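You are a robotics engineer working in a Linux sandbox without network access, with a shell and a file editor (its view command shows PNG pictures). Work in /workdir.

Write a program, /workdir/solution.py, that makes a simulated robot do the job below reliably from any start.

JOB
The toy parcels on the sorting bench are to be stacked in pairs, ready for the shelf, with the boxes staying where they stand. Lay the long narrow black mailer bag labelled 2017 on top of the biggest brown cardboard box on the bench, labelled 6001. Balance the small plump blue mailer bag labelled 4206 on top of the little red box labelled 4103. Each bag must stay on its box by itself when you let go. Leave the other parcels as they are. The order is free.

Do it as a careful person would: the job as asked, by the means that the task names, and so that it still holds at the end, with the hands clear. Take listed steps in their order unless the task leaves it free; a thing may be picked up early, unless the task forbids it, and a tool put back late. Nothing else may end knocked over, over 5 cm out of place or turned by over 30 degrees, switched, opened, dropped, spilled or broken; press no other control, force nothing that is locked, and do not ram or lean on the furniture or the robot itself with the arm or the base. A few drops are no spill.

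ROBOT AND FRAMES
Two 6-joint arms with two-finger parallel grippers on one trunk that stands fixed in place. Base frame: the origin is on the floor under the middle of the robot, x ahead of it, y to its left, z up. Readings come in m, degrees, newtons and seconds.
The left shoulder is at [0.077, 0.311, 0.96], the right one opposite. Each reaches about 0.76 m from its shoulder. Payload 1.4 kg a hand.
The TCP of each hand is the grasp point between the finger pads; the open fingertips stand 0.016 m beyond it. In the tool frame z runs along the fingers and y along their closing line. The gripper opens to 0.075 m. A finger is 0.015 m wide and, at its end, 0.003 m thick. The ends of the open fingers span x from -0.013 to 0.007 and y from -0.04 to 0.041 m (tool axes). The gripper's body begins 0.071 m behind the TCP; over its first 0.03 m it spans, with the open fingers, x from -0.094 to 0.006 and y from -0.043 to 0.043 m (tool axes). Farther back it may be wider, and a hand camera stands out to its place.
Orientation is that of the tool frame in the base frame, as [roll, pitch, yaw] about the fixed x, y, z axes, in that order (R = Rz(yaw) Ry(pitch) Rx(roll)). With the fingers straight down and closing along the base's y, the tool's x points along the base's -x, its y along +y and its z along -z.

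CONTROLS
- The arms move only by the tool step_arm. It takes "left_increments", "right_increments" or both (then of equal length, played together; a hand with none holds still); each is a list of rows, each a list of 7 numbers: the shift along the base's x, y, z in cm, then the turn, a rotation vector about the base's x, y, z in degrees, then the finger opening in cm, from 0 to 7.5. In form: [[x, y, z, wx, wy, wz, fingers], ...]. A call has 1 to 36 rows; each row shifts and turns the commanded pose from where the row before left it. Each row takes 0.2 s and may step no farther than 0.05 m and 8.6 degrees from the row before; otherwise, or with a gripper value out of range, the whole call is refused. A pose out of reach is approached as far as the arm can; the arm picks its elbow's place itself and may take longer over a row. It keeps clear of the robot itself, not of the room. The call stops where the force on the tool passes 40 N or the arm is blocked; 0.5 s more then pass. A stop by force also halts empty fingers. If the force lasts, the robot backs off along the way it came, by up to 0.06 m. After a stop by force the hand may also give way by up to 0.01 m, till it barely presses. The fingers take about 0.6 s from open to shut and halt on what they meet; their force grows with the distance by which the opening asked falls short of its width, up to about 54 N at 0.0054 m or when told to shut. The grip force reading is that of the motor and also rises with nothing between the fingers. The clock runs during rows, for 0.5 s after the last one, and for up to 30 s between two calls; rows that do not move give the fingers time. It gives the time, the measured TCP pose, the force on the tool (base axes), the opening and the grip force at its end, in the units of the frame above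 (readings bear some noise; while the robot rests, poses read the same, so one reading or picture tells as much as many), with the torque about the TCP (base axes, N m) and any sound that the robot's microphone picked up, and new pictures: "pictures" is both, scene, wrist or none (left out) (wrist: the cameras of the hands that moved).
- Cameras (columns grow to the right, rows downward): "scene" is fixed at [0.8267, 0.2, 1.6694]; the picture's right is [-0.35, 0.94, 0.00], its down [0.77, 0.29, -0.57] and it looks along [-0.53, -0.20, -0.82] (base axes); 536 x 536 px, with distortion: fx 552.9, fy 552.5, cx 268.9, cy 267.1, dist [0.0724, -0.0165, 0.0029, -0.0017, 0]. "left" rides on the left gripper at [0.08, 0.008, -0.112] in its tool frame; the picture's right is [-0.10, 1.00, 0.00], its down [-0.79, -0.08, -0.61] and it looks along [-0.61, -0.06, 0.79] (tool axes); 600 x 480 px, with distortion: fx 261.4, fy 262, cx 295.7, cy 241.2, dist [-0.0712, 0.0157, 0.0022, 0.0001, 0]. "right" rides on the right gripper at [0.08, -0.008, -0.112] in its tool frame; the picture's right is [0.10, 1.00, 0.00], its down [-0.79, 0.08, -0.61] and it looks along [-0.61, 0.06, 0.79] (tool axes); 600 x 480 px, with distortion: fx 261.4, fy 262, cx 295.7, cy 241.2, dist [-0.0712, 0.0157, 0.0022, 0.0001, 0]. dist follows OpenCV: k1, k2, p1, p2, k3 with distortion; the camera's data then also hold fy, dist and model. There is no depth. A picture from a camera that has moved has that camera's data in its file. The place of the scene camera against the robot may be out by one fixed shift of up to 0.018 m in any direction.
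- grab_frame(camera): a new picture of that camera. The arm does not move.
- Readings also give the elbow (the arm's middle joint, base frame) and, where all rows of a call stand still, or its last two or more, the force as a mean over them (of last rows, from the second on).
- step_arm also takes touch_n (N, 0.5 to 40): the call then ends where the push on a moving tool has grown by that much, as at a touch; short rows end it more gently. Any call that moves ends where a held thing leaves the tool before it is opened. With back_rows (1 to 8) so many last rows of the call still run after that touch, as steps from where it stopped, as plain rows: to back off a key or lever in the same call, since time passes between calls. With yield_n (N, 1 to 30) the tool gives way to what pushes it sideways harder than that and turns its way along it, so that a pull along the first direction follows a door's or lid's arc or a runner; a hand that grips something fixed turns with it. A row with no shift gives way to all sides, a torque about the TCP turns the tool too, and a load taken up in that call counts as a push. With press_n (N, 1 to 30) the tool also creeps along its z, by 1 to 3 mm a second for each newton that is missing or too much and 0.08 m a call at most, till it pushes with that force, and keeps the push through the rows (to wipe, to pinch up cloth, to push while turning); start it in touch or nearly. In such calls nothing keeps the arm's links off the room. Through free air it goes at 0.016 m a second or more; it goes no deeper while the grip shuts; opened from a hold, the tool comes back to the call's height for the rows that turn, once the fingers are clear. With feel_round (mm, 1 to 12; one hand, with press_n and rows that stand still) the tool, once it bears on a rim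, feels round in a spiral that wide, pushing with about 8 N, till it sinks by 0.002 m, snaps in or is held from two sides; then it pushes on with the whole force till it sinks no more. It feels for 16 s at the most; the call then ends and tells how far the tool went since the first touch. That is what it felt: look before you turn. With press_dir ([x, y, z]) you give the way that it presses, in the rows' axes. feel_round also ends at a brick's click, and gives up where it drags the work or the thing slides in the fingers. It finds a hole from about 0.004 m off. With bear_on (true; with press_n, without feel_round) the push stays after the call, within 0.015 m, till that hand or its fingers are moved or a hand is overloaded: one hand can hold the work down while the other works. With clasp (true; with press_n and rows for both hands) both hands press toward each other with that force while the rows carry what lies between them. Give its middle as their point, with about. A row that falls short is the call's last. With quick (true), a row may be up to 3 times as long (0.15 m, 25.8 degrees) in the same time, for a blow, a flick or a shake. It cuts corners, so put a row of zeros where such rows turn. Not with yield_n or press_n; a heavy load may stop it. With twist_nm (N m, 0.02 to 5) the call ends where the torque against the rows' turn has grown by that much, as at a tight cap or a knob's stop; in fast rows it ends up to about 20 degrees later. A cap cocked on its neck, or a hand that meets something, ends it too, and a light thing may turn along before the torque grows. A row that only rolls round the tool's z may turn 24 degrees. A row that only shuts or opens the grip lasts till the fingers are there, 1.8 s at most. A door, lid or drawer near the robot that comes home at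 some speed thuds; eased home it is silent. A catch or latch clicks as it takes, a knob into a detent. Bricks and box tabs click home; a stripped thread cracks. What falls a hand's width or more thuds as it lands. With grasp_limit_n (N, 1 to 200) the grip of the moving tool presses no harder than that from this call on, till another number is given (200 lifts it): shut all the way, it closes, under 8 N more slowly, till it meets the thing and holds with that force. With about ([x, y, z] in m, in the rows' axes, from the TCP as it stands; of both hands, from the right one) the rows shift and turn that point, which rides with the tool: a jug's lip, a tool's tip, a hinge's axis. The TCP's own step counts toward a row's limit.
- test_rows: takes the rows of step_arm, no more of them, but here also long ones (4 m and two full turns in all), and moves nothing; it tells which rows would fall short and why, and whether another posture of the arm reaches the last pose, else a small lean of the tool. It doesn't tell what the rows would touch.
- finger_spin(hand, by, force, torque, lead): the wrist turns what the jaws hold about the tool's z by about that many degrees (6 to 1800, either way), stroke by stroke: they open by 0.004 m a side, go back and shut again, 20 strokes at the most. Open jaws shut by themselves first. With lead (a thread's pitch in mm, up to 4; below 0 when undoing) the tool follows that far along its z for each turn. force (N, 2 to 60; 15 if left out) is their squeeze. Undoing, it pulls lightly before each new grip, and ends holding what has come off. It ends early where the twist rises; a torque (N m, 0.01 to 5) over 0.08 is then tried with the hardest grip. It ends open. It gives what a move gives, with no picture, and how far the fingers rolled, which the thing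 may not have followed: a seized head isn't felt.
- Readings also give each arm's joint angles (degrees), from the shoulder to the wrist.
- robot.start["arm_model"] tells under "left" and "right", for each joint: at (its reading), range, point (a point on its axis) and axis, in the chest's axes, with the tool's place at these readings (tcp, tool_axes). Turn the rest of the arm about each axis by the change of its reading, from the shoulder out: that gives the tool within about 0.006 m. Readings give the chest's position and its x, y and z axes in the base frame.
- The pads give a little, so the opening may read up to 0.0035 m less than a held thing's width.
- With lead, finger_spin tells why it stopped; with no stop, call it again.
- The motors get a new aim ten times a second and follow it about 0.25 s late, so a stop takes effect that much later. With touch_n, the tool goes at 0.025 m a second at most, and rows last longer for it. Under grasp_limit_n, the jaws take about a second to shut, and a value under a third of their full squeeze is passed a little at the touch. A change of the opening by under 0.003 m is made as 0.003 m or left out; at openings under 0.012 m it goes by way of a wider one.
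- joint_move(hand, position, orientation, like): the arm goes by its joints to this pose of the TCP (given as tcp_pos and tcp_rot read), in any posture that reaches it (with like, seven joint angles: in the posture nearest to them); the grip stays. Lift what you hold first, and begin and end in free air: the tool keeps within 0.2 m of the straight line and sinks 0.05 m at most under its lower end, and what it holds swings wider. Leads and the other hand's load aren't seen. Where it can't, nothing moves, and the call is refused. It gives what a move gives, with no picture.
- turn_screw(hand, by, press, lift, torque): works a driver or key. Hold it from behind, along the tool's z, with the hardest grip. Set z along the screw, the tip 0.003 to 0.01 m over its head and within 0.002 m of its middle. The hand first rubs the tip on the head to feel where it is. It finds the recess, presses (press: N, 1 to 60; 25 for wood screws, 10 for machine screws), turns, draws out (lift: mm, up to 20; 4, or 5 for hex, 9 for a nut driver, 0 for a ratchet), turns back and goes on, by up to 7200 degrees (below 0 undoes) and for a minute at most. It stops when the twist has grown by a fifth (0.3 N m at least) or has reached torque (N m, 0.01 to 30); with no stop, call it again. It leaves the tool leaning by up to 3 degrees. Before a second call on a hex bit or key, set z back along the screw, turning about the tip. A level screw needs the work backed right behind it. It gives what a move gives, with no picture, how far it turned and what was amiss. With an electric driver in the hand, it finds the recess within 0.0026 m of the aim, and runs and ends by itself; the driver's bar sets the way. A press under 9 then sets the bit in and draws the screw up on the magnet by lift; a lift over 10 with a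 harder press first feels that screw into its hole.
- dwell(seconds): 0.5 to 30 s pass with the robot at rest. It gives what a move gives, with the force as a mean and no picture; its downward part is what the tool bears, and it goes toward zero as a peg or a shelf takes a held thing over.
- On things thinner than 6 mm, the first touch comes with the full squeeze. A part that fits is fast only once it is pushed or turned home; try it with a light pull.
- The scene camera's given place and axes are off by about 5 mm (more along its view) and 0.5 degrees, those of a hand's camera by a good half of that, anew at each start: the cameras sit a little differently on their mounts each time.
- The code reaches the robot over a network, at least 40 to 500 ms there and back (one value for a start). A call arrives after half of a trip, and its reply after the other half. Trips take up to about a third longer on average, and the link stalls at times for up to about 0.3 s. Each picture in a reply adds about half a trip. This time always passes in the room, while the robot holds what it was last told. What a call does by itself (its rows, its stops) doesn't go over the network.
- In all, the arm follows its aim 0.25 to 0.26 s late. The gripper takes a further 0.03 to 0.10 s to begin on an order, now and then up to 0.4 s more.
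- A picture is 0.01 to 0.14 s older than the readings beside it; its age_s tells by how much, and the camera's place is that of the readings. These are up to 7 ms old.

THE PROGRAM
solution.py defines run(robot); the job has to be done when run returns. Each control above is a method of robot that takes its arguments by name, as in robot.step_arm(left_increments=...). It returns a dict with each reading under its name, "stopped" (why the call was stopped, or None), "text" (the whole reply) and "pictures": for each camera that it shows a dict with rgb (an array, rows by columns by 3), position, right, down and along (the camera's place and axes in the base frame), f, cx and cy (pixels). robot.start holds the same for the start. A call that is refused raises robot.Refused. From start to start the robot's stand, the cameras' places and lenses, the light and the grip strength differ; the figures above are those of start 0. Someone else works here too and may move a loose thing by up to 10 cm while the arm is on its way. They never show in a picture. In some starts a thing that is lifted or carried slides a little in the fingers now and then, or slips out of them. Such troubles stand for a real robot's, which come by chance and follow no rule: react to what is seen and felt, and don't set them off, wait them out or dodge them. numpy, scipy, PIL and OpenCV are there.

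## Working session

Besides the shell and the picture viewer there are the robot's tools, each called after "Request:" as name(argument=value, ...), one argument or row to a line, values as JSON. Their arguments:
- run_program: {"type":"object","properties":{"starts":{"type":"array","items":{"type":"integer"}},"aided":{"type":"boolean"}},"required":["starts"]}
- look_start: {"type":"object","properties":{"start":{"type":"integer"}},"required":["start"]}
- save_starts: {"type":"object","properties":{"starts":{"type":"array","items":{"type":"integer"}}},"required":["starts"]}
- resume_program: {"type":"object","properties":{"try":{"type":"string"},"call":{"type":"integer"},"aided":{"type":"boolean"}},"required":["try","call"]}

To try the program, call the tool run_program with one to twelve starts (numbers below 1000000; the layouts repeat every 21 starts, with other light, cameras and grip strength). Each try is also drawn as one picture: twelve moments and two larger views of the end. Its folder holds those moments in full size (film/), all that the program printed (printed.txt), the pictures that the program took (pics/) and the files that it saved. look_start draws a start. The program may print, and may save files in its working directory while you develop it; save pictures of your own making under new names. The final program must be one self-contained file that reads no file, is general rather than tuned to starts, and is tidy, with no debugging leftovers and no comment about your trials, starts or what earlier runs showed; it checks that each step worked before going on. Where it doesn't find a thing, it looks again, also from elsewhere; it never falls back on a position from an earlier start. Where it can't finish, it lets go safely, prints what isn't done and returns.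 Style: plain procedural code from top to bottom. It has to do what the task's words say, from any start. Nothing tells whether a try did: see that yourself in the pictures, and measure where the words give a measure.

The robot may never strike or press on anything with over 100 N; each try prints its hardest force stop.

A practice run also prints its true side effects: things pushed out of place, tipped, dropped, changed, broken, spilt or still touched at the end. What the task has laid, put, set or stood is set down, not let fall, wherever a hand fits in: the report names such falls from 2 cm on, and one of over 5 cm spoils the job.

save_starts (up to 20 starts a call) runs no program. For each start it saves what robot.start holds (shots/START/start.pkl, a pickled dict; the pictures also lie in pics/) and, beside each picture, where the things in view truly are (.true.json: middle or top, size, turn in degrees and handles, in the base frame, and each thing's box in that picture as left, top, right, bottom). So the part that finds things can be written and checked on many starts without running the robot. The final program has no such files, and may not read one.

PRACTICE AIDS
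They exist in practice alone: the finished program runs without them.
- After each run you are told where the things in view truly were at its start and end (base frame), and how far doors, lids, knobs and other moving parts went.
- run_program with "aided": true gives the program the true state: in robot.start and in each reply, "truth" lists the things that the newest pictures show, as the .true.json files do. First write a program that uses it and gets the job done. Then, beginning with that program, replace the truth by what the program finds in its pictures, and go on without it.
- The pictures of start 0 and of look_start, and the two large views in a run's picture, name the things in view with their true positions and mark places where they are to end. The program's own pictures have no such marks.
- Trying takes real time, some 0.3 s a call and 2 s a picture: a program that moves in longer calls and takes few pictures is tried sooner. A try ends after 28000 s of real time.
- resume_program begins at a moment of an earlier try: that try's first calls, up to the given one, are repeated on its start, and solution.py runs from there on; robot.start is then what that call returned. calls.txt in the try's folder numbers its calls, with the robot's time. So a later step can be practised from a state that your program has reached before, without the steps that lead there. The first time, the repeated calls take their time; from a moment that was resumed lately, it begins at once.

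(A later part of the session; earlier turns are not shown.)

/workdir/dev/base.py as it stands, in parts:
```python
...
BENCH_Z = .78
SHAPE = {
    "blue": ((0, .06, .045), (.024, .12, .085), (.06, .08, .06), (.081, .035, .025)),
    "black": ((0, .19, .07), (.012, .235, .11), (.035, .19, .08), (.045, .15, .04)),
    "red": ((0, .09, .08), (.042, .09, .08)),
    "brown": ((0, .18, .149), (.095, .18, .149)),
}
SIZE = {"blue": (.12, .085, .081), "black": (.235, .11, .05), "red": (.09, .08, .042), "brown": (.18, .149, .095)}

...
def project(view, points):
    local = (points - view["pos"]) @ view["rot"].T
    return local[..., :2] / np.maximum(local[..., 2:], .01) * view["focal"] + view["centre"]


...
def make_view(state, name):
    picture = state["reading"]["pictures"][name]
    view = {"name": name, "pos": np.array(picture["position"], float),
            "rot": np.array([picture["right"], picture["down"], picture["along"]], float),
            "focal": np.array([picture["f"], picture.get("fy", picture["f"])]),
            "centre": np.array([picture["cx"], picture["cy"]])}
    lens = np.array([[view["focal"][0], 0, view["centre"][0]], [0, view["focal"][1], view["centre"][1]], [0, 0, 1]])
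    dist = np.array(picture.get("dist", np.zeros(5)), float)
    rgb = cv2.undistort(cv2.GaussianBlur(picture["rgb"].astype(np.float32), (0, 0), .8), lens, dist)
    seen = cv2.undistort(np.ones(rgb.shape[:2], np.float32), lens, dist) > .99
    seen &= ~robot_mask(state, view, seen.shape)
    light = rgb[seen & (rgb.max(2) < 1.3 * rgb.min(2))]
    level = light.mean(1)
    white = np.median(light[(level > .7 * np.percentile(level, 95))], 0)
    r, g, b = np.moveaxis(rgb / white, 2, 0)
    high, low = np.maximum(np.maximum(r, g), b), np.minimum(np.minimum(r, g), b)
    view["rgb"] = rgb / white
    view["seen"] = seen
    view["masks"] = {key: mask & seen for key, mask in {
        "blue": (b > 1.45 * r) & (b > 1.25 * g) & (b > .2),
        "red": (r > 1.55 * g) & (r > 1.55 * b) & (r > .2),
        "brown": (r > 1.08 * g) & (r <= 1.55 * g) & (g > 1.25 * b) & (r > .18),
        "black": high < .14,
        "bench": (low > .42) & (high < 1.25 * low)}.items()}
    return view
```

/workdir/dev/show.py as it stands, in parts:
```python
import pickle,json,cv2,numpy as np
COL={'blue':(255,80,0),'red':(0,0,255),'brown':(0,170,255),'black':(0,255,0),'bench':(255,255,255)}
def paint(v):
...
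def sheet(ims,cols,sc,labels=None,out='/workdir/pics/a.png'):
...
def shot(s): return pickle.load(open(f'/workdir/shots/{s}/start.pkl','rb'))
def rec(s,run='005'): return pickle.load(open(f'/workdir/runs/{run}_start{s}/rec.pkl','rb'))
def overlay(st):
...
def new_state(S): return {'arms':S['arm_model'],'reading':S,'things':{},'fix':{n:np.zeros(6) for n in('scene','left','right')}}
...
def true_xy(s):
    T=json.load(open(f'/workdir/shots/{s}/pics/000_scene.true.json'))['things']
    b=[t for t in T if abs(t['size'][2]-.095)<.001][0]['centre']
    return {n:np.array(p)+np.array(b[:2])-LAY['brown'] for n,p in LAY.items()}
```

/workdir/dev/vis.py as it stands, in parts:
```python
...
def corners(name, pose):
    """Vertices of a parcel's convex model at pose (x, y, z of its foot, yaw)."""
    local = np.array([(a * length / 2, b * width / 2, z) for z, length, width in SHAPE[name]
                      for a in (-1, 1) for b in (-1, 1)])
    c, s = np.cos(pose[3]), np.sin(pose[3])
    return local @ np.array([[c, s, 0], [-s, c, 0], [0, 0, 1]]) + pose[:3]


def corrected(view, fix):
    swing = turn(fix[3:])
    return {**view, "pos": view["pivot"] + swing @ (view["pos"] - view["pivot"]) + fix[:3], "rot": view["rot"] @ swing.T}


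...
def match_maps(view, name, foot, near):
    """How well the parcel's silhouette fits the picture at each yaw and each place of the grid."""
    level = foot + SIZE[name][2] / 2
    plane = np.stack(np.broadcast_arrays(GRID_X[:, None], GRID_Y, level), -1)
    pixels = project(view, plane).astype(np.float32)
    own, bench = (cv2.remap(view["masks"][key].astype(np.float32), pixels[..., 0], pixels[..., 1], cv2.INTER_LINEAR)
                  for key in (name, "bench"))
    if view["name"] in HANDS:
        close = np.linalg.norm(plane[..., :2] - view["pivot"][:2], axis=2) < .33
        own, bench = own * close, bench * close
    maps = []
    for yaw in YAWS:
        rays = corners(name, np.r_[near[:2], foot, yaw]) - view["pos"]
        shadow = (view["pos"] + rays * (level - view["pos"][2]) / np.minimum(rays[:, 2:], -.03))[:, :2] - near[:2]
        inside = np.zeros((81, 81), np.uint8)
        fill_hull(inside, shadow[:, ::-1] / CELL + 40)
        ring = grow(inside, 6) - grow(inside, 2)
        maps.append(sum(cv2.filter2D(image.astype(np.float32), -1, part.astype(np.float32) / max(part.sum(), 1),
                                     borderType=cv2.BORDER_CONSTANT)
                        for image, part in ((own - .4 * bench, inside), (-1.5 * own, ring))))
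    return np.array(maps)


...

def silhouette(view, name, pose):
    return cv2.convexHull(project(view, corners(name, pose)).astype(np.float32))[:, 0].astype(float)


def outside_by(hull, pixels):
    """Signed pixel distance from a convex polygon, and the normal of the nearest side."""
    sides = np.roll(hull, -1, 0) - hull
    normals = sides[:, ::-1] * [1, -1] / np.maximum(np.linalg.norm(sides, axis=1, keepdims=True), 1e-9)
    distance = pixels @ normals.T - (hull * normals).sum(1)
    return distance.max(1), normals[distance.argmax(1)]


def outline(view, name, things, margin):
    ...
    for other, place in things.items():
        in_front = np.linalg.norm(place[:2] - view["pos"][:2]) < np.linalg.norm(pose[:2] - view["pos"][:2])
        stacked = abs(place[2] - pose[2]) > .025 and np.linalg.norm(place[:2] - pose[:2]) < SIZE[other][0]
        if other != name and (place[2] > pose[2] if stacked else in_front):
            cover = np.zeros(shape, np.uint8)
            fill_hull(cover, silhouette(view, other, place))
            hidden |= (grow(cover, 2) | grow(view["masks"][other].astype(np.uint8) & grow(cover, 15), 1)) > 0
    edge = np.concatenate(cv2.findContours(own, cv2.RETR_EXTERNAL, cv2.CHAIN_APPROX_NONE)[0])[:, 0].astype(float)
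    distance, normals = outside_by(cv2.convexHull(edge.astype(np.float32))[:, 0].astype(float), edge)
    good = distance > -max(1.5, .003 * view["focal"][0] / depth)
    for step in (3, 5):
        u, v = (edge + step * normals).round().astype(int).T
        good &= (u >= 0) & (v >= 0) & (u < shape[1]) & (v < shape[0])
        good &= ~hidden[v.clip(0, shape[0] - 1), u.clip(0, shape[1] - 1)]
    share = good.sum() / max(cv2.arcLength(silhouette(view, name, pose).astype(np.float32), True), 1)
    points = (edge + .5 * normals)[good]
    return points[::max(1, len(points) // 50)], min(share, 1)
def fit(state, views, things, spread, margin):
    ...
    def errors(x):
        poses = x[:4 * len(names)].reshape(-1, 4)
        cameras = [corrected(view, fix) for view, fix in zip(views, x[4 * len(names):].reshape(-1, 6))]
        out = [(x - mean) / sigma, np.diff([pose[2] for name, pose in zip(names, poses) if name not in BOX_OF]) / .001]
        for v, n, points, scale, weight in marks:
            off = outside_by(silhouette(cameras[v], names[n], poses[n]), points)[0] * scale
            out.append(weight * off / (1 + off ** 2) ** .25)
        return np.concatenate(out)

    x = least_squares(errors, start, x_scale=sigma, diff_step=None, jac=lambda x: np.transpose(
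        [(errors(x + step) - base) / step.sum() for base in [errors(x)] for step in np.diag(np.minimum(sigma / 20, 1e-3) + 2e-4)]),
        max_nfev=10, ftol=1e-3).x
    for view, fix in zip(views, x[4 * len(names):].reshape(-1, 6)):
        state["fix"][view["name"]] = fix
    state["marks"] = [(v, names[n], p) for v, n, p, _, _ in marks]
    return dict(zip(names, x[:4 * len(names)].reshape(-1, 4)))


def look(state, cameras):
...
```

View /workdir/pics/a.png

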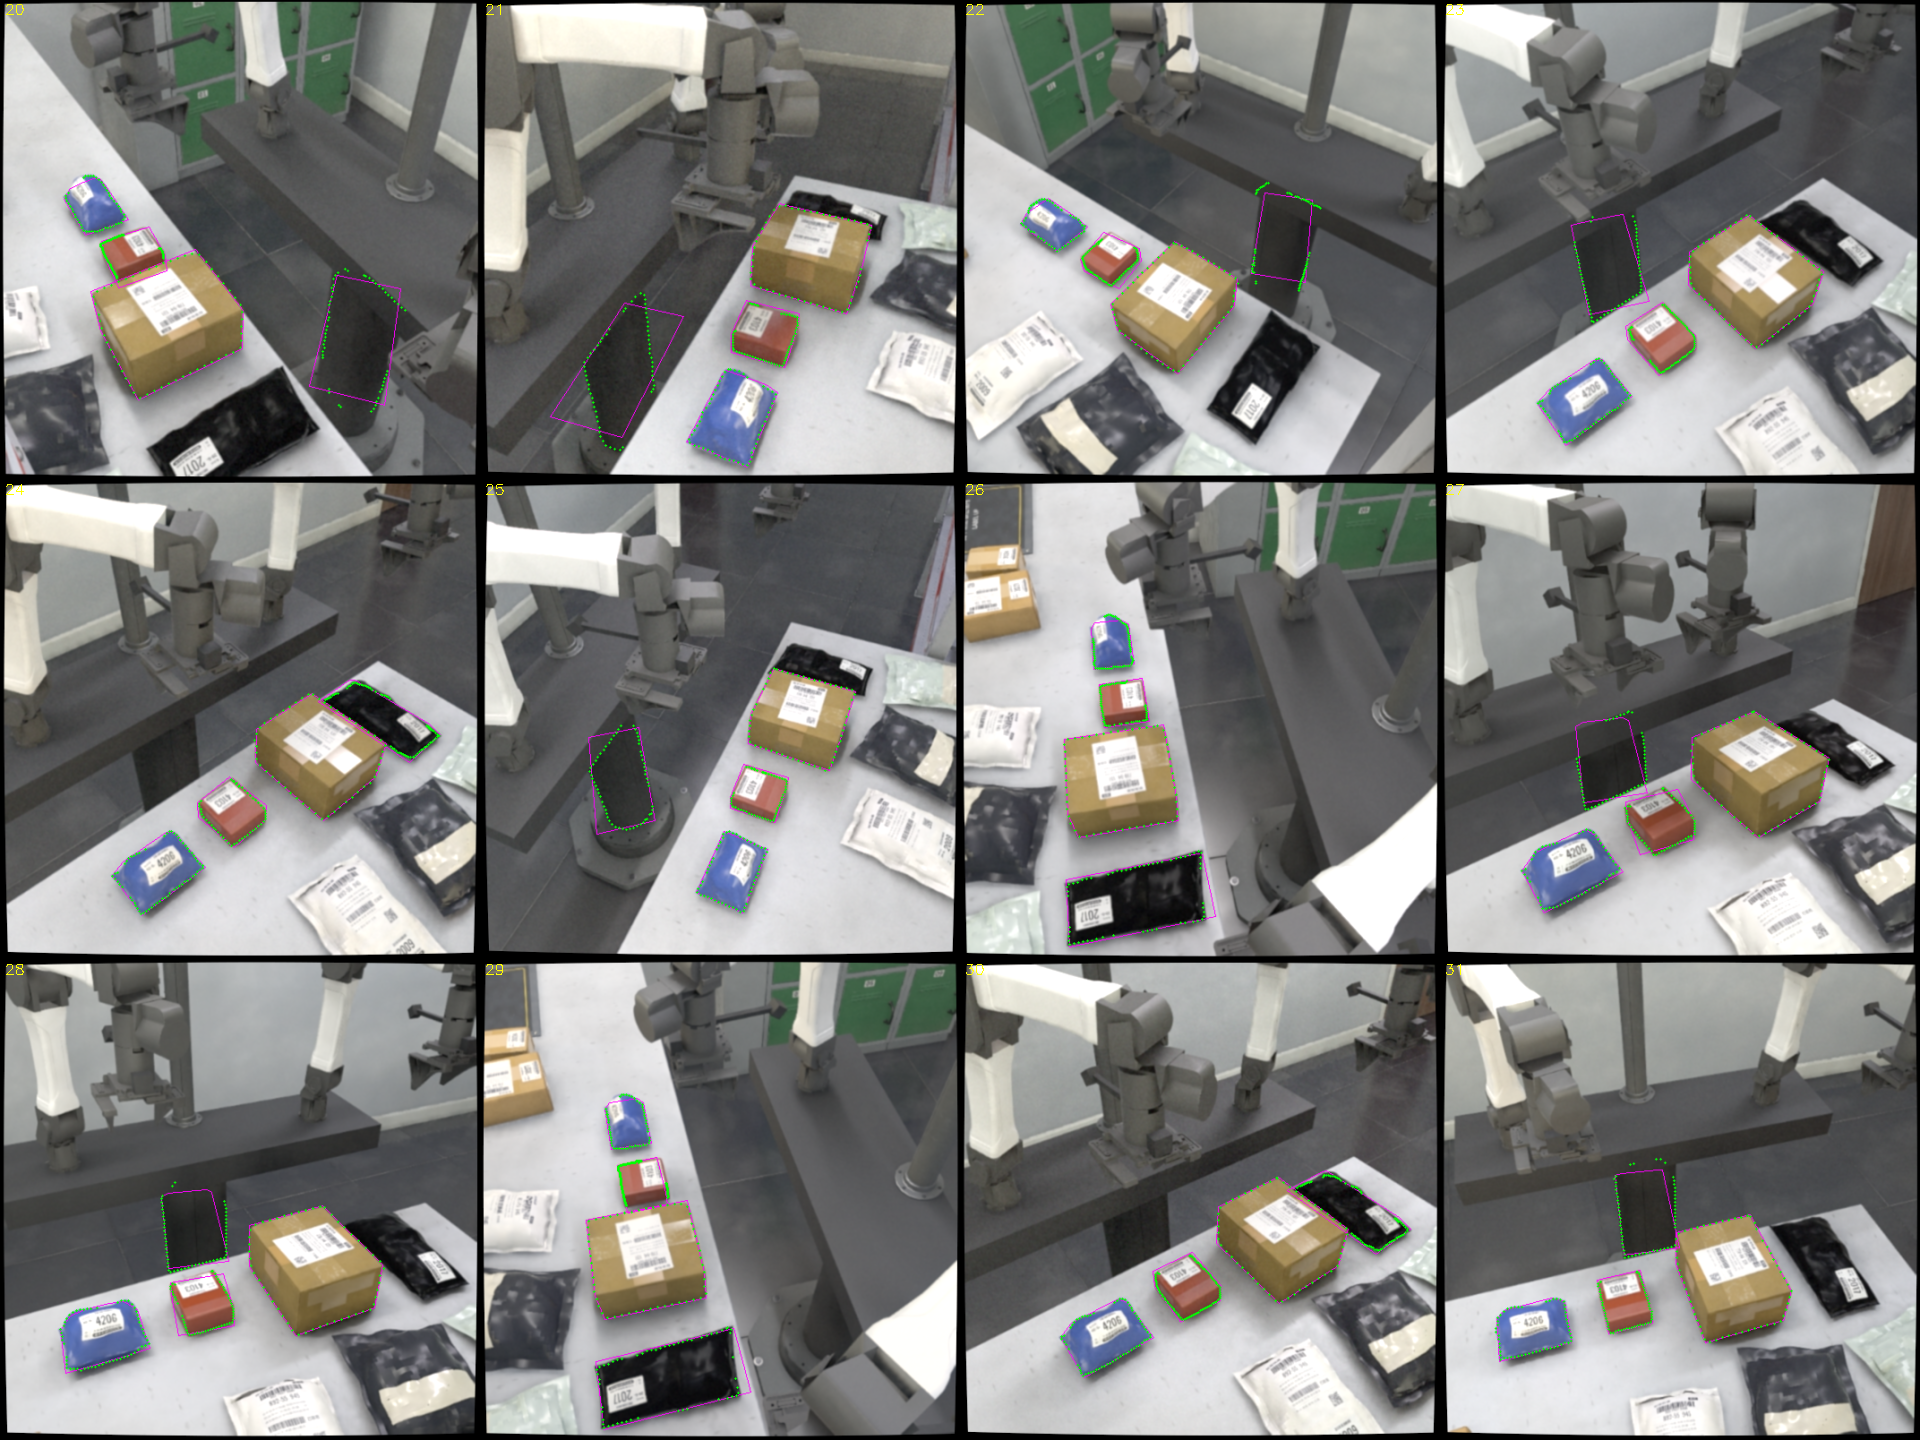

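```bash
cd /workdir/dev; python3 - <<'E'
s=open('base.py').read()
a=s.index('    view["masks"] =')
s=s[:a]+'''    masks = {"blue": (b > 1.35 * r) & (b > 1.2 * g) & (b - r > .12),
             "red": (r > 1.25 * g) & (r - g > 2 * np.abs(g - b)) & (r - g > .08),
             "brown": (r > 1.06 * g) & (g > 1.17 * b) & (r - g <= 2 * (g - b)) & (r - b > .08),
             "black": high < .15,
             "bench": (low > .42) & (high < 1.25 * low)}
    masks["floor"] = (high < .4) & ~np.any(list(masks.values()), 0)
    view["masks"] = {key: mask & seen for key, mask in masks.items()}
    return view
'''
open('base.py','w').write(s)
s=open('vis.py').read()
s=s.replace('''    own, bench = (cv2.remap(view["masks"][key].astype(np.float32), pixels[..., 0], pixels[..., 1], cv2.INTER_LINEAR)
                  for key in (name, "bench"))''','''    own, bench, floor = (cv2.remap(view["masks"][key].astype(np.float32), *np.moveaxis(pixels, 2, 0), cv2.INTER_LINEAR)
                         for key in (name, "bench", "floor"))''')
s=s.replace("own, bench = own * close, bench * close","own, bench, floor = own * close, bench * close, floor * close")
s=s.replace("(-1.5 * own, ring)","(-1.5 * own - (name == \"black\") * floor, ring)")
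s=s.replace("out.append(weight * off / (1 + off ** 2) ** .25)","out.append(weight * off / (1 + off ** 2) ** np.where(off < 0, .4, .25))")
open('vis.py','w').write(s)
s=open('show.py').read()
s=s.replace("'bench':(255,255,255)}","'bench':(255,255,255),'floor':(90,60,60)}")
open('show.py','w').write(s)
E
cat > cal.py <<'E'
from vis import *
import vis
from show import *
from scipy.sparse import lil_matrix
np.set_printoptions(precision=1,suppress=True,linewidth=200)
D=[]
def add(S,r,cams,T):
    st=new_state(S); look(st,['scene']); 
    st['things']={n:np.r_[T[n],.78,np.pi/2*(n=='blue')] for n in T} if r is not S else st['things']
    st['reading']=r; look(st,cams); look(st,cams)
    if any(n not in st['things'] or np.linalg.norm(st['things'][n][:2]-T[n])>.06 for n in T): print('skip'); return
    for v,view in enumerate(st['views']):
        D.append(({k:view[k] for k in('name','pos','rot','focal','centre','pivot')},[(n,P) for vv,n,P in st['marks'] if vv==v],T,st['fix'][view['name']]))
for s in range(40):
    S=shot(s); add(S,S,['scene'],true_xy(s))
for s in (0,1,3,5,10,14):
    S=shot(s); R=rec(s); T=true_xy(s)
    for r in R[:2]:
        if all(min(np.linalg.norm(np.array(t['centre'][:2])-T[n]) for t in r['truth'])<.003 for n in T): add(S,r,['right','scene'],T)
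    k=[i for i,r in enumerate(R) if r['hand']=='left'][:2]
    for i in k:
        r=R[i]; T2={n:T[n] for n in('black','brown')}
        if all(min(np.linalg.norm(np.array(t['centre'][:2])-T[n]) for t in r['truth'])<.003 for n in T2):
            n0=len(D); add(S,r,['left','scene'],T2)
            D[n0:]=[(d[0],[m for m in d[1] if m[0] in T2],d[2],d[3]) for d in D[n0:] if d[0]['name']=='left']
pickle.dump(D,open('cal.pkl','wb'))
print(len(D))
E
python3 cal.py
cat > cal2.py <<'E'
from vis import *
import vis
from show import *
from scipy.sparse import lil_matrix
np.set_printoptions(precision=1,suppress=True,linewidth=200)
D=pickle.load(open('cal.pkl','rb'))
sh0=np.r_[np.ravel(SHAPE['blue']),np.ravel(SHAPE['black']),0,0,np.zeros(6)]; ns=len(sh0)
def setshape(x):
    SHAPE['blue']=x[:12].reshape(4,3); SHAPE['black']=x[12:24].reshape(4,3)
    for n,e in (('red',x[24]),('brown',x[25])):
        l,w,h=SIZE[n]; SHAPE[n]=((0,l+e,w+e),(h+e/2,l+e,w+e))
    return {'blue':x[26:29],'black':x[29:32],'red':np.zeros(3),'brown':np.zeros(3)}
def res(x,rep=False):
    off=setshape(x); out=[(x[:ns]-sh0)/.01]
    for i,(view,marks,T,_) in enumerate(D):
        f=x[ns+6*i:ns+6*i+6]; c=corrected(view,f); o=[f/([.012]*3+[.01]*3 if view['name']=='scene' else [.006]*3+[.07]*3)]
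        for n,P in marks:
            pose=np.r_[T[n]+off[n][:2],.78,np.pi/2*(n=='blue')+off[n][2]*10]
            d=outside_by(silhouette(c,n,pose),P)[0]*np.linalg.norm(pose[:3]-view['pos'])/view['focal'][0]
            if rep: rep.setdefault((view['name']=='scene',n),[]).extend(d*1000)
            d=d/.002; o.append(d/(1+d*d)**.3*.5)
        out.append(np.concatenate(o))
    return out
x=np.r_[sh0,np.ravel([d[3] for d in D])]
lens=[len(o) for o in res(x)]; J=lil_matrix((sum(lens),len(x))); J[:,:ns]=1; a=lens[0]
for i,l in enumerate(lens[1:]): J[a:a+l,ns+6*i:ns+6*i+6]=1; a+=l
r=least_squares(lambda y:np.concatenate(res(y-1)),x+1,jac_sparsity=J,diff_step=1e-4,x_scale=.005,max_nfev=25); x=r.x-1
print(x[:12].reshape(4,3)*1000,x[12:24].reshape(4,3)*1000,x[24:26]*1000,x[26:32]*1000)
rep={0:[0]}; res(x,rep)
for k,v in rep.items(): print(k,np.round([np.median(v),np.percentile(np.abs(v),68),np.percentile(np.abs(v),95)],1))
F=x[ns:].reshape(-1,6)
sc=np.array([d[0]['name']=='scene' for d in D]); print('scene mean',F[sc].mean(0)*[1000,1000,1000,57,57,57],'sd',F[sc].std(0)*[1000,1000,1000,57,57,57])
for d,f in zip(D,F):
    if d[0]['name']!='scene': print(d[0]['name'],d[0]['pivot']*100,f[:3]*1000,np.degrees(f[3:]),[m[0] for m in d[1]])
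E
python3 cal2.py
```

```text
skip
skip
skip
73
[[  0.   60.   45. ]
 [ 16.6 118.6  83.9]
 [ 67.9  81.4  39.7]
 [ 76.8  35.   22.8]] [[  0.  190.   70. ]
 [  8.8 223.1 105.3]
 [ 31.3 159.3  79.6]
 [ 33.8 146.4  38.9]] [-2.2 -1. ] [-0.8  0.5 -0.5  1.8  5.2  2.2]
0 [0. 0. 0.]
(True, 'brown') [0.  1.2 2.5]
(True, 'red') [0.1 1.  1.9]
(True, 'blue') [-0.   1.4  3.3]
(True, 'black') [-0.1  2.9  6.4]
(False, 'red') [-0.1  0.7  1.3]
(False, 'blue') [-0.1  1.2  5.6]
(False, 'brown') [-0.2  1.1  7.9]
(False, 'black') [ 0.1  4.  16. ]
scene mean [ 6.8 -0.3  3.4  0.1  0.3  0.1] sd [7.2 7.1 6.2 0.3 0.2 0.3]
right [ 40.8 -28.9  95.7] [-0.2  0.1  2.1] [-2.3  1.2  1.2] ['red', 'blue']
right [ 41.4 -26.8  90.4] [ 0.8 -1.3  0.8] [-2.4  1.   1.2] ['red', 'blue']
left [39.3 27.8 93.6] [-2.4  3.1 -1.9] [-0.4 -3.7 -0.6] ['brown', 'black']
left [41.7 27.8 88.5] [ 2.4  2.5 -3.5] [-1.1 -2.8 -1.2] ['brown', 'black']
right [ 51.1 -34.   95.7] [-0.8  0.   3.4] [1.3 1.  2.9] ['red', 'blue']
right [ 51.  -32.3  89.5] [ 0.2 -2.3  2.3] [0.9 2.  3. ] ['red', 'blue']
left [43.4 22.5 91.8] [-11.2   6.3  -2. ] [-0.8 -0.6  0.9] ['brown', 'black']
left [47.8 22.6 87. ] [-9.2  4.  -1.2] [-0.8 -0.2  0.8] ['brown', 'black']
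right [ 41.  -28.9  95.7] [-2.8 -1.9  0.6] [ 0.2  2.9 -3.7] ['red', 'blue']
right [ 41.2 -27.1  90.4] [-2.2 -3.3  1.3] [-0.6  3.5 -3.7] ['red', 'blue']
left [39.3 28.  93.4] [ 3.7 -0.9 -4.9] [-3.7 -5.7 -0.2] ['brown', 'black']
left [41.8 27.9 88.3] [ 1.3 -0.7 -4.4] [-3.7 -6.   0.4] ['brown', 'black']
right [ 45.8 -33.8  95.6] [-1.6  3.3 -1.6] [0.3 1.3 1.4] ['red', 'blue']
right [ 46.3 -32.   90.5] [-0.5  2.8 -2. ] [-0.4  1.7  1.6] ['red', 'blue']
left [41.  22.8 92.7] [-1.5  3.9 -3.7] [-0.6 -0.7  3.9] ['brown', 'black']
left [44.2 22.5 87.4] [-0.5  1.6 -3.5] [-0.9 -0.3  4.4] ['brown', 'black']
right [ 50.9 -33.9  95.7] [ 1.3 -2.5  9. ] [-1.3 -0.9  1. ] ['red', 'blue']
right [ 51.1 -32.1  90. ] [ 2.2 -3.3  9.1] [-1.7 -0.4  1. ] ['red', 'blue']
left [43.5 22.9 92. ] [-0.5  4.   1.5] [-3.8 -1.   5.6] ['brown', 'black']
left [47.8 22.6 87.2] [-7.3  1.2 -0.2] [-4.5 -0.4  8.8] ['brown', 'black']
right [ 50.7 -34.   95.6] [0.7 3.8 1. ] [-0.  -1.3  3.5] ['red', 'blue']
right [ 51.2 -32.2  90.6] [1.6 2.7 0.7] [-0.3 -0.7  3.6] ['red', 'blue']
left [43.5 22.7 91.8] [-5.   5.7 -5.3] [ 2.2  3.4 -1.6] ['brown', 'black']
left [47.9 22.4 87. ] [-5.7 12.7 -9.9] [-1.3 -3.7  0.2] ['brown', 'black']
```

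```bash
cd /workdir/dev; python3 - <<'E'
s=open('base.py').read()
a=s.index('SHAPE = {'); b=s.index('SIZE = {')
s=s[:a]+'''SHAPE = {
    "blue": ((0, .06, .045), (.017, .118, .084), (.068, .08, .04), (.077, .035, .023)),
    "black": ((0, .19, .07), (.009, .223, .105), (.033, .16, .08)),
    "red": ((0, .088, .078), (.041, .088, .078)),
    "brown": ((0, .179, .148), (.095, .179, .148)),
}
'''+s[b:]
open('base.py','w').write(s)
E
cat > t3.py <<'E'
from vis import *
from show import *
import time,sys
np.set_printoptions(precision=0,suppress=True,linewidth=200)
def truth_of(r,prev):
    out=dict(prev)
    for t in r['truth']:
        c=np.array(t['centre'])
        if t['name']=='mailer bag':
            if 'size' in t: n={.05:'black',.081:'blue'}.get(t['size'][2])
            else:
                k=np.array(t['corners']); n='black' if np.linalg.norm(k[0]-k[2])>.19 else 'blue'
        else: n={.095:'brown',.042:'red'}.get(t['size'][2])
        if n: out[n]=np.r_[c[:2],t['foot_top_z'][0] if 'size' in t else c[2]-{'blue':.034,'black':.016}[n]]
    return out
if __name__=='__main__':
  ims=[];L=[]
  for s in map(int,sys.argv[2:]):
    S=shot(s); st=new_state(S); look(st,['scene']); T={n:np.r_[p,.78] for n,p in true_xy(s).items()}
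    for i,r in enumerate(rec(s)):
        st['reading']=r; T=truth_of(r,T); h=r['hand']
        if r[h+'_opening']<.07 or r[h+'_tcp_pos'][2]<.85: continue
        t=time.time(); look(st,['scene',h])
        print(s,i,h[0],f'{time.time()-t:.1f}s',*[f"{n} {st['score'][n][0]}{'M' if st['score'][n][1] else ''} {(p[:3]-T[n])*1000} {(np.degrees(p[3])+45)%90-45:.0f}" for n,p in st['things'].items()],np.degrees(st['fix'][h][3:]))
        if str(i) in sys.argv[1].split(','): ims+=overlay(st); L+=[f'{s}-{i}']*2
  sheet(ims,4,.8,L)
E
python3 t3.py 0,7,9,16 0 1
```

```text
0 0 r 1.1s brown 0.62 [ 4. 19.  8.] 1 red 1.06 [ 7. 18.  8.] 1 blue 1.06 [ 2. 13. -0.] -1 black 0.53 [ 2. 24. -0.] 2 [ 2.  0. -0.]
0 1 r 1.1s brown 0.61 [ 7. 22.  7.] 1 red 1.06 [11. 20.  7.] 0 blue 0.96 [ 4. 14. -4.] -2 black 0.56 [ 5. 27.  0.] 2 [ 4. -2. -2.]
0 6 r 1.1s brown 0.67 [ 8. 26.  4.] 0 red 0.15 [10. 25.  4.] -0 blue 0.42M [-4.  6. -6.] -6 black 0.55 [ 8. 32. -2.] 2 [ 2. -2. -2.]
0 7 r 1.2s brown 0.91 [12. 30.  3.] 0 red 0.16 [14. 31.  3.] -1 blue 0.96 [ 7. 22. -9.] -2 black 0.57 [11. 36. -2.] 2 [ 2. -5. -1.]
0 8 r 1.1s brown 0.61 [17. 35.  2.] 0 red 0.34 [18. 37.  2.] -1 blue 0.77 [12. 31. -6.] -3 black 0.55 [18. 41. -2.] 2 [-0. -0. -0.]
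0 9 l 1.2s brown 0.92 [22. 39. -2.] 1 red 0.15 [24. 40. -2.] 0 blue 0.49 [21. 38. -2.] -2 black 0.83M [22. 27.  2.] 7 [ 6. -8.  3.]
0 10 l 1.2s brown 0.86 [22. 40.  0.] 1 red 0.16 [26. 41.  0.] 0 blue 0.49 [23. 40.  2.] -2 black 0.61 [24. 24.  2.] 12 [ 6. -7.  6.]
0 15 l 1.2s brown 0.38 [21. 44.  2.] 1 red 0.18 [23. 45.  2.] 0 blue 0.61 [19. 39.  1.] 0 black 0.28M [22. 25. -5.] 15 [ 4. -7.  5.]
0 16 l 1.2s brown 0.32 [24. 52. -0.] 0 red 0.17 [25. 53. -0.] 0 blue 0.76 [25. 52.  6.] -1 black 0.42M [ 25. -11. -85.] 20 [  4. -12.   1.]
0 17 l 1.0s brown 0.34 [27. 55.  2.] 0 red 0.16 [29. 57.  2.] 0 blue 0.48 [29. 56.  9.] -1 black 0.14M [ 25. -11. -85.] 20 [ 0. -0. -0.]
1 0 r 1.2s brown 0.5 [17. 23. 10.] 1 red 0.79 [17. 24. 10.] 2 blue 0.96 [16. 17. -3.] -1 black 0.64 [17. 26.  8.] 1 [ 7. -4.  2.]
1 1 r 1.1s brown 0.55 [16. 25.  7.] 1 red 1.13 [15. 25.  7.] 2 blue 1.12 [13. 16. -8.] -1 black 0.66 [14. 32. 12.] 2 [ 8. -5.  1.]
1 6 r 1.0s brown 0.69 [19. 37. -1.] 1 red 0.15 [18. 30. -1.] 1 blue 0.64M [ 2.  7. -8.] -8 black 0.66 [16. 47. 13.] 2 [ 2. -3. -6.]
1 7 r 1.1s brown 0.84 [21. 40.  2.] 1 red 0.12 [21. 39.  2.] -1 blue 0.8 [16. 15. -3.] -5 black 0.63 [18. 49. 15.] 2 [ 8. -8. -3.]
1 8 r 1.0s brown 0.52 [29. 46.  0.] 1 red 0.17 [29. 41.  0.] -0 blue 0.48 [26. 44. -6.] 8 black 0.64 [25. 56. 17.] 2 [ 0. -0. -0.]
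1 9 l 1.1s brown 0.66 [37. 45. -0.] 1 red 0.16 [38. 43. -0.] 0 blue 0.51 [37. 47. -3.] 2 black 0.92M [ 33.  39. -18.] 4 [ 5. -6.  9.]
1 10 l 1.1s brown 0.58 [34. 44. -1.] 1 red 0.18 [36. 43. -1.] 1 blue 0.59 [36. 49.  1.] 1 black 0.84 [ 29.  35. -28.] 3 [ 4. -6. 10.]
1 15 l 1.2s brown 0.27 [24. 40.  2.] 0 red 0.13 [33. 37.  2.] 1 blue 0.52M [ 80. -10. -43.] 24 black 0.53M [ 26.  24. -25.] 3 [ 2. -2. 10.]
1 16 l 1.3s brown 0.27 [22. 31.  4.] 4 red 0.34 [34. 49.  4.] 5 blue 0.88M [32. 37. -5.] 1 black 0.62M [19. 30. -1.] 10 [10. -5.  8.]
1 17 l 1.0s brown 0.33M [ 267. -444.    3.] 6 red 0.18 [41. 63.  3.] 2 blue 0.59 [40. 57. -6.] -1 black 0.29M [ 38.   1. -93.] 9 [-0.  0.  0.]
```

View /workdir/pics/a.png

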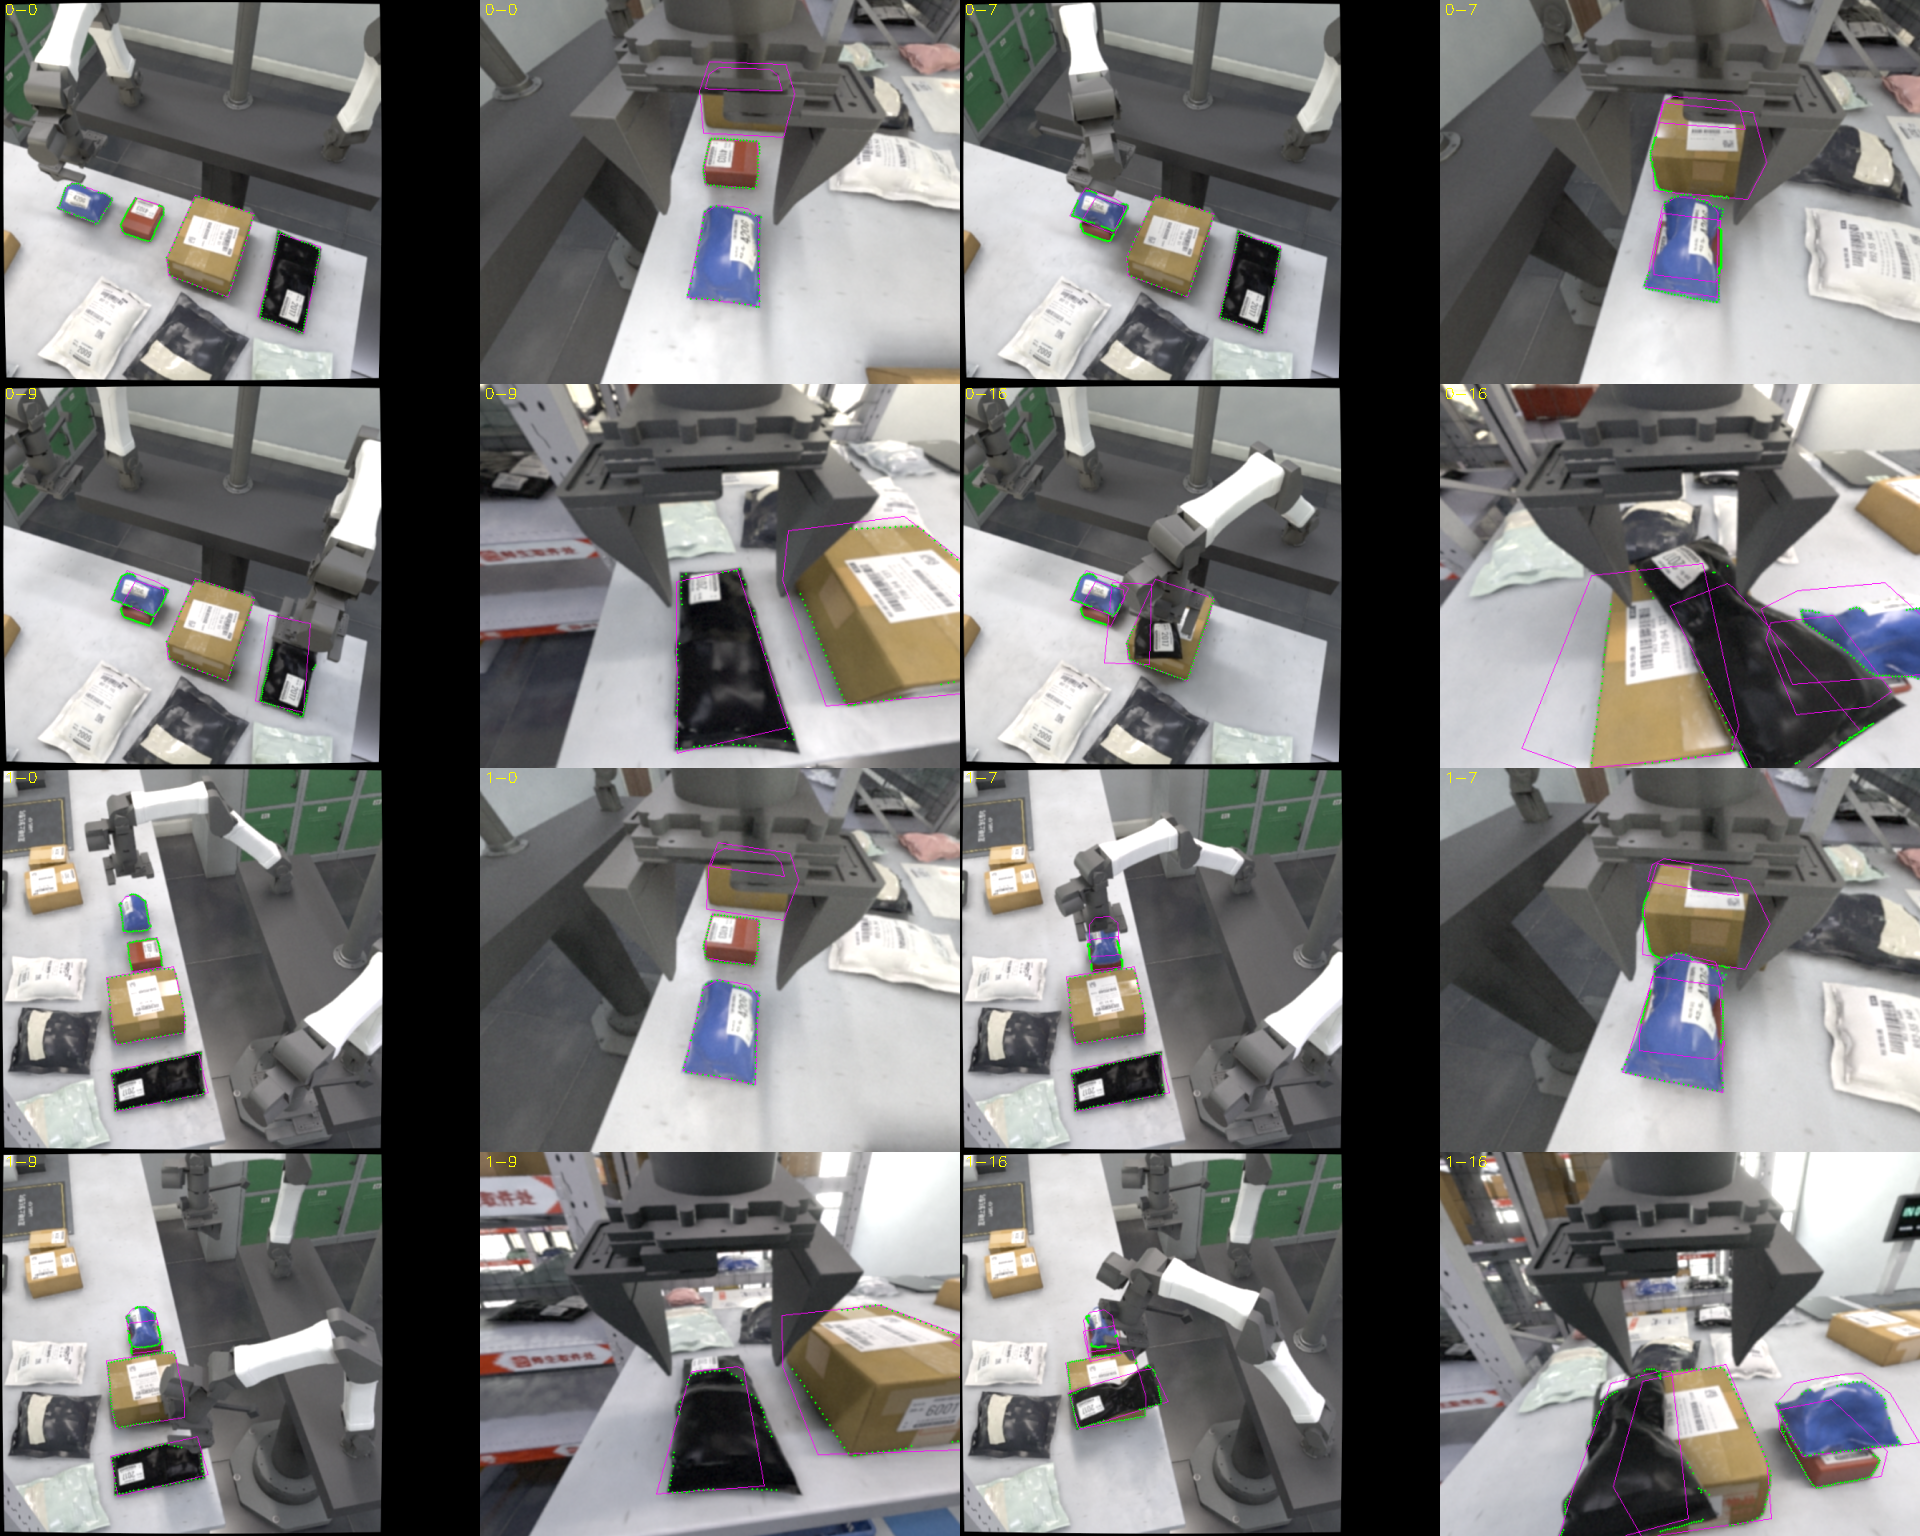

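```bash
cd /workdir/dev; python3 - <<'E'
s=open('vis.py').read()
s=s.replace('''    return cv2.convexHull(project(view, corners(name, pose)).astype(np.float32))[:, 0].astype(float)
''','''    return hull_of(project(view, corners(name, pose)))
''')
s=s.replace('''def silhouette(''','''def hull_of(pixels):
    return pixels[cv2.convexHull(pixels.astype(np.float32), returnPoints=False)[:, 0]]


def silhouette(''')
s=s.replace("outside_by(cv2.convexHull(edge.astype(np.float32))[:, 0].astype(float), edge)","outside_by(hull_of(edge), edge)")
a=s.index('    x = least_squares'); b=s.index('    for view, fix in zip(views, x[4')
s=s[:a]+'''    x = start + sigma * least_squares(lambda step: errors(start + sigma * step), 0 * start, max_nfev=15, ftol=1e-3).x
'''+s[b:]
open('vis.py','w').write(s)
E
python3 t3.py 0,7,9,16 0 1
```

```text
0 0 r 0.9s brown 0.61 [-3.  5.  2.] 0 red 1.06 [-1.  5.  2.] 0 blue 1.12 [-3.  3.  1.] -0 black 0.52 [-2.  9. -4.] 1 [-1.  2.  1.]
0 1 r 0.9s brown 0.6 [-1.  5.  1.] 0 red 0.98 [1. 4. 1.] -0 blue 0.97 [-3.  3. -1.] -1 black 0.52 [-0.  9. -5.] 1 [-2.  1.  0.]
0 6 r 1.0s brown 0.64 [ 1.  5. -0.] -0 red 0.16 [ 2.  6. -0.] -1 blue 0.47M [-6.  4. -1.] -2 black 0.52 [ 1. 10. -7.] 2 [ 0. -0.  1.]
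0 7 r 1.0s brown 0.89 [-0.  4.  0.] -0 red 0.17 [0. 5. 0.] -1 blue 1.02 [-3.  3. -0.] -2 black 0.53 [ 1. 11. -7.] 2 [-3. -1.  1.]
0 8 r 1.0s brown 0.6 [-0.  5.  0.] 0 red 0.38 [1. 6. 0.] 0 blue 1.09 [-3.  4.  0.] -2 black 0.51 [-0. 11. -8.] 2 [-1.  2.  2.]
0 9 l 1.0s brown 0.92 [-0. -4. -1.] 0 red 0.16 [ 1. -3. -1.] -0 blue 0.48 [-2. -5.  2.] -3 black 0.85 [ 1.  3. -2.] 1 [-0. -3. -1.]
0 10 l 1.0s brown 0.91 [-2. -3.  0.] 0 red 0.17 [-1. -3.  0.] -0 blue 0.48 [-4. -4.  3.] -3 black 0.62 [1. 4. 1.] 2 [-0. -2. -1.]
0 15 l 1.2s brown 0.41 [-2.  1. -1.] 0 red 0.23 [-2.  1. -1.] -0 blue 0.73 [-6. -3.  1.] -2 black 0.32M [-1.  5.  3.] -1 [-1. -1. -0.]
0 16 l 1.2s brown 0.4 [-5.  3. -0.] 0 red 0.17 [-5.  2. -0.] -0 blue 0.84 [-8. -1.  1.] -2 black 0.43M [-4.  6.  4.] 25 [-0. -0. -1.]
0 17 l 1.0s brown 0.39 [-6.  3.  0.] 0 red 0.17 [-6.  4.  0.] -0 blue 0.47 [-9.  1.  1.] -3 black 0.14 [-5.  7.  4.] 26 [0. 0. 0.]
1 0 r 1.1s brown 0.57 [4. 5. 1.] -0 red 0.86 [4. 7. 1.] 0 blue 1.09 [ 2.  6. -3.] -0 black 0.63 [5. 9. 2.] 1 [3. 0. 3.]
1 1 r 1.0s brown 0.52 [3. 5. 0.] -1 red 1.05 [2. 7. 0.] 0 blue 1.12 [ 0.  6. -4.] -0 black 0.64 [ 4. 10.  3.] 1 [3. 1. 2.]
1 6 r 1.0s brown 0.65 [ 5.  4. -0.] -0 red 0.16 [ 4.  6. -0.] -0 blue 0.72M [-1.  6. -2.] -2 black 0.64 [ 5. 10.  4.] 1 [1. 1. 2.]
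1 7 r 1.0s brown 0.84 [4. 3. 0.] -0 red 0.16 [3. 5. 0.] -1 blue 0.99 [ 1.  4. -3.] -1 black 0.65 [ 5. 10.  5.] 1 [0. 0. 3.]
1 8 r 0.9s brown 0.54 [ 3.  4. -0.] -1 red 0.19 [ 3.  5. -0.] 0 blue 0.64 [ 2.  6. -2.] -2 black 0.65 [ 4. 11.  4.] 1 [0. 0. 0.]
1 9 l 1.0s brown 0.66 [ 5. -7. -2.] -1 red 0.18 [ 5.  3. -2.] -0 blue 0.6 [ 3. -5. -0.] -1 black 1.05 [ 6. -1.  1.] 1 [ 0. -1. -1.]
1 10 l 1.0s brown 0.61 [ 4. -5. -1.] -1 red 0.18 [ 3.  2. -1.] -0 blue 0.61 [ 2. -4.  0.] -1 black 1.0 [4. 1. 3.] 1 [-1.  0. -1.]
1 15 l 1.0s brown 0.43 [ 7. -6. -0.] -1 red 0.16 [ 7. -0. -0.] -1 blue 0.52M [ 61. -52. -38.] 17 black 0.55M [ 9. -1.  9.] 4 [-2. -1. -0.]
1 16 l 1.2s brown 0.43 [ 9. -3. -1.] -1 red 0.36 [ 9. -5. -1.] 1 blue 1.0M [ 7. -3.  1.] -1 black 0.66M [10.  3.  2.] 10 [ 1. -1. -0.]
1 17 l 0.9s brown 0.34M [ 232. -514.    2.] 4 red 0.19 [9. 8. 2.] 0 blue 0.59 [ 8.  8. -2.] -2 black 0.27M [ 10. -46. -92.] 8 [0. 0. 0.]
```

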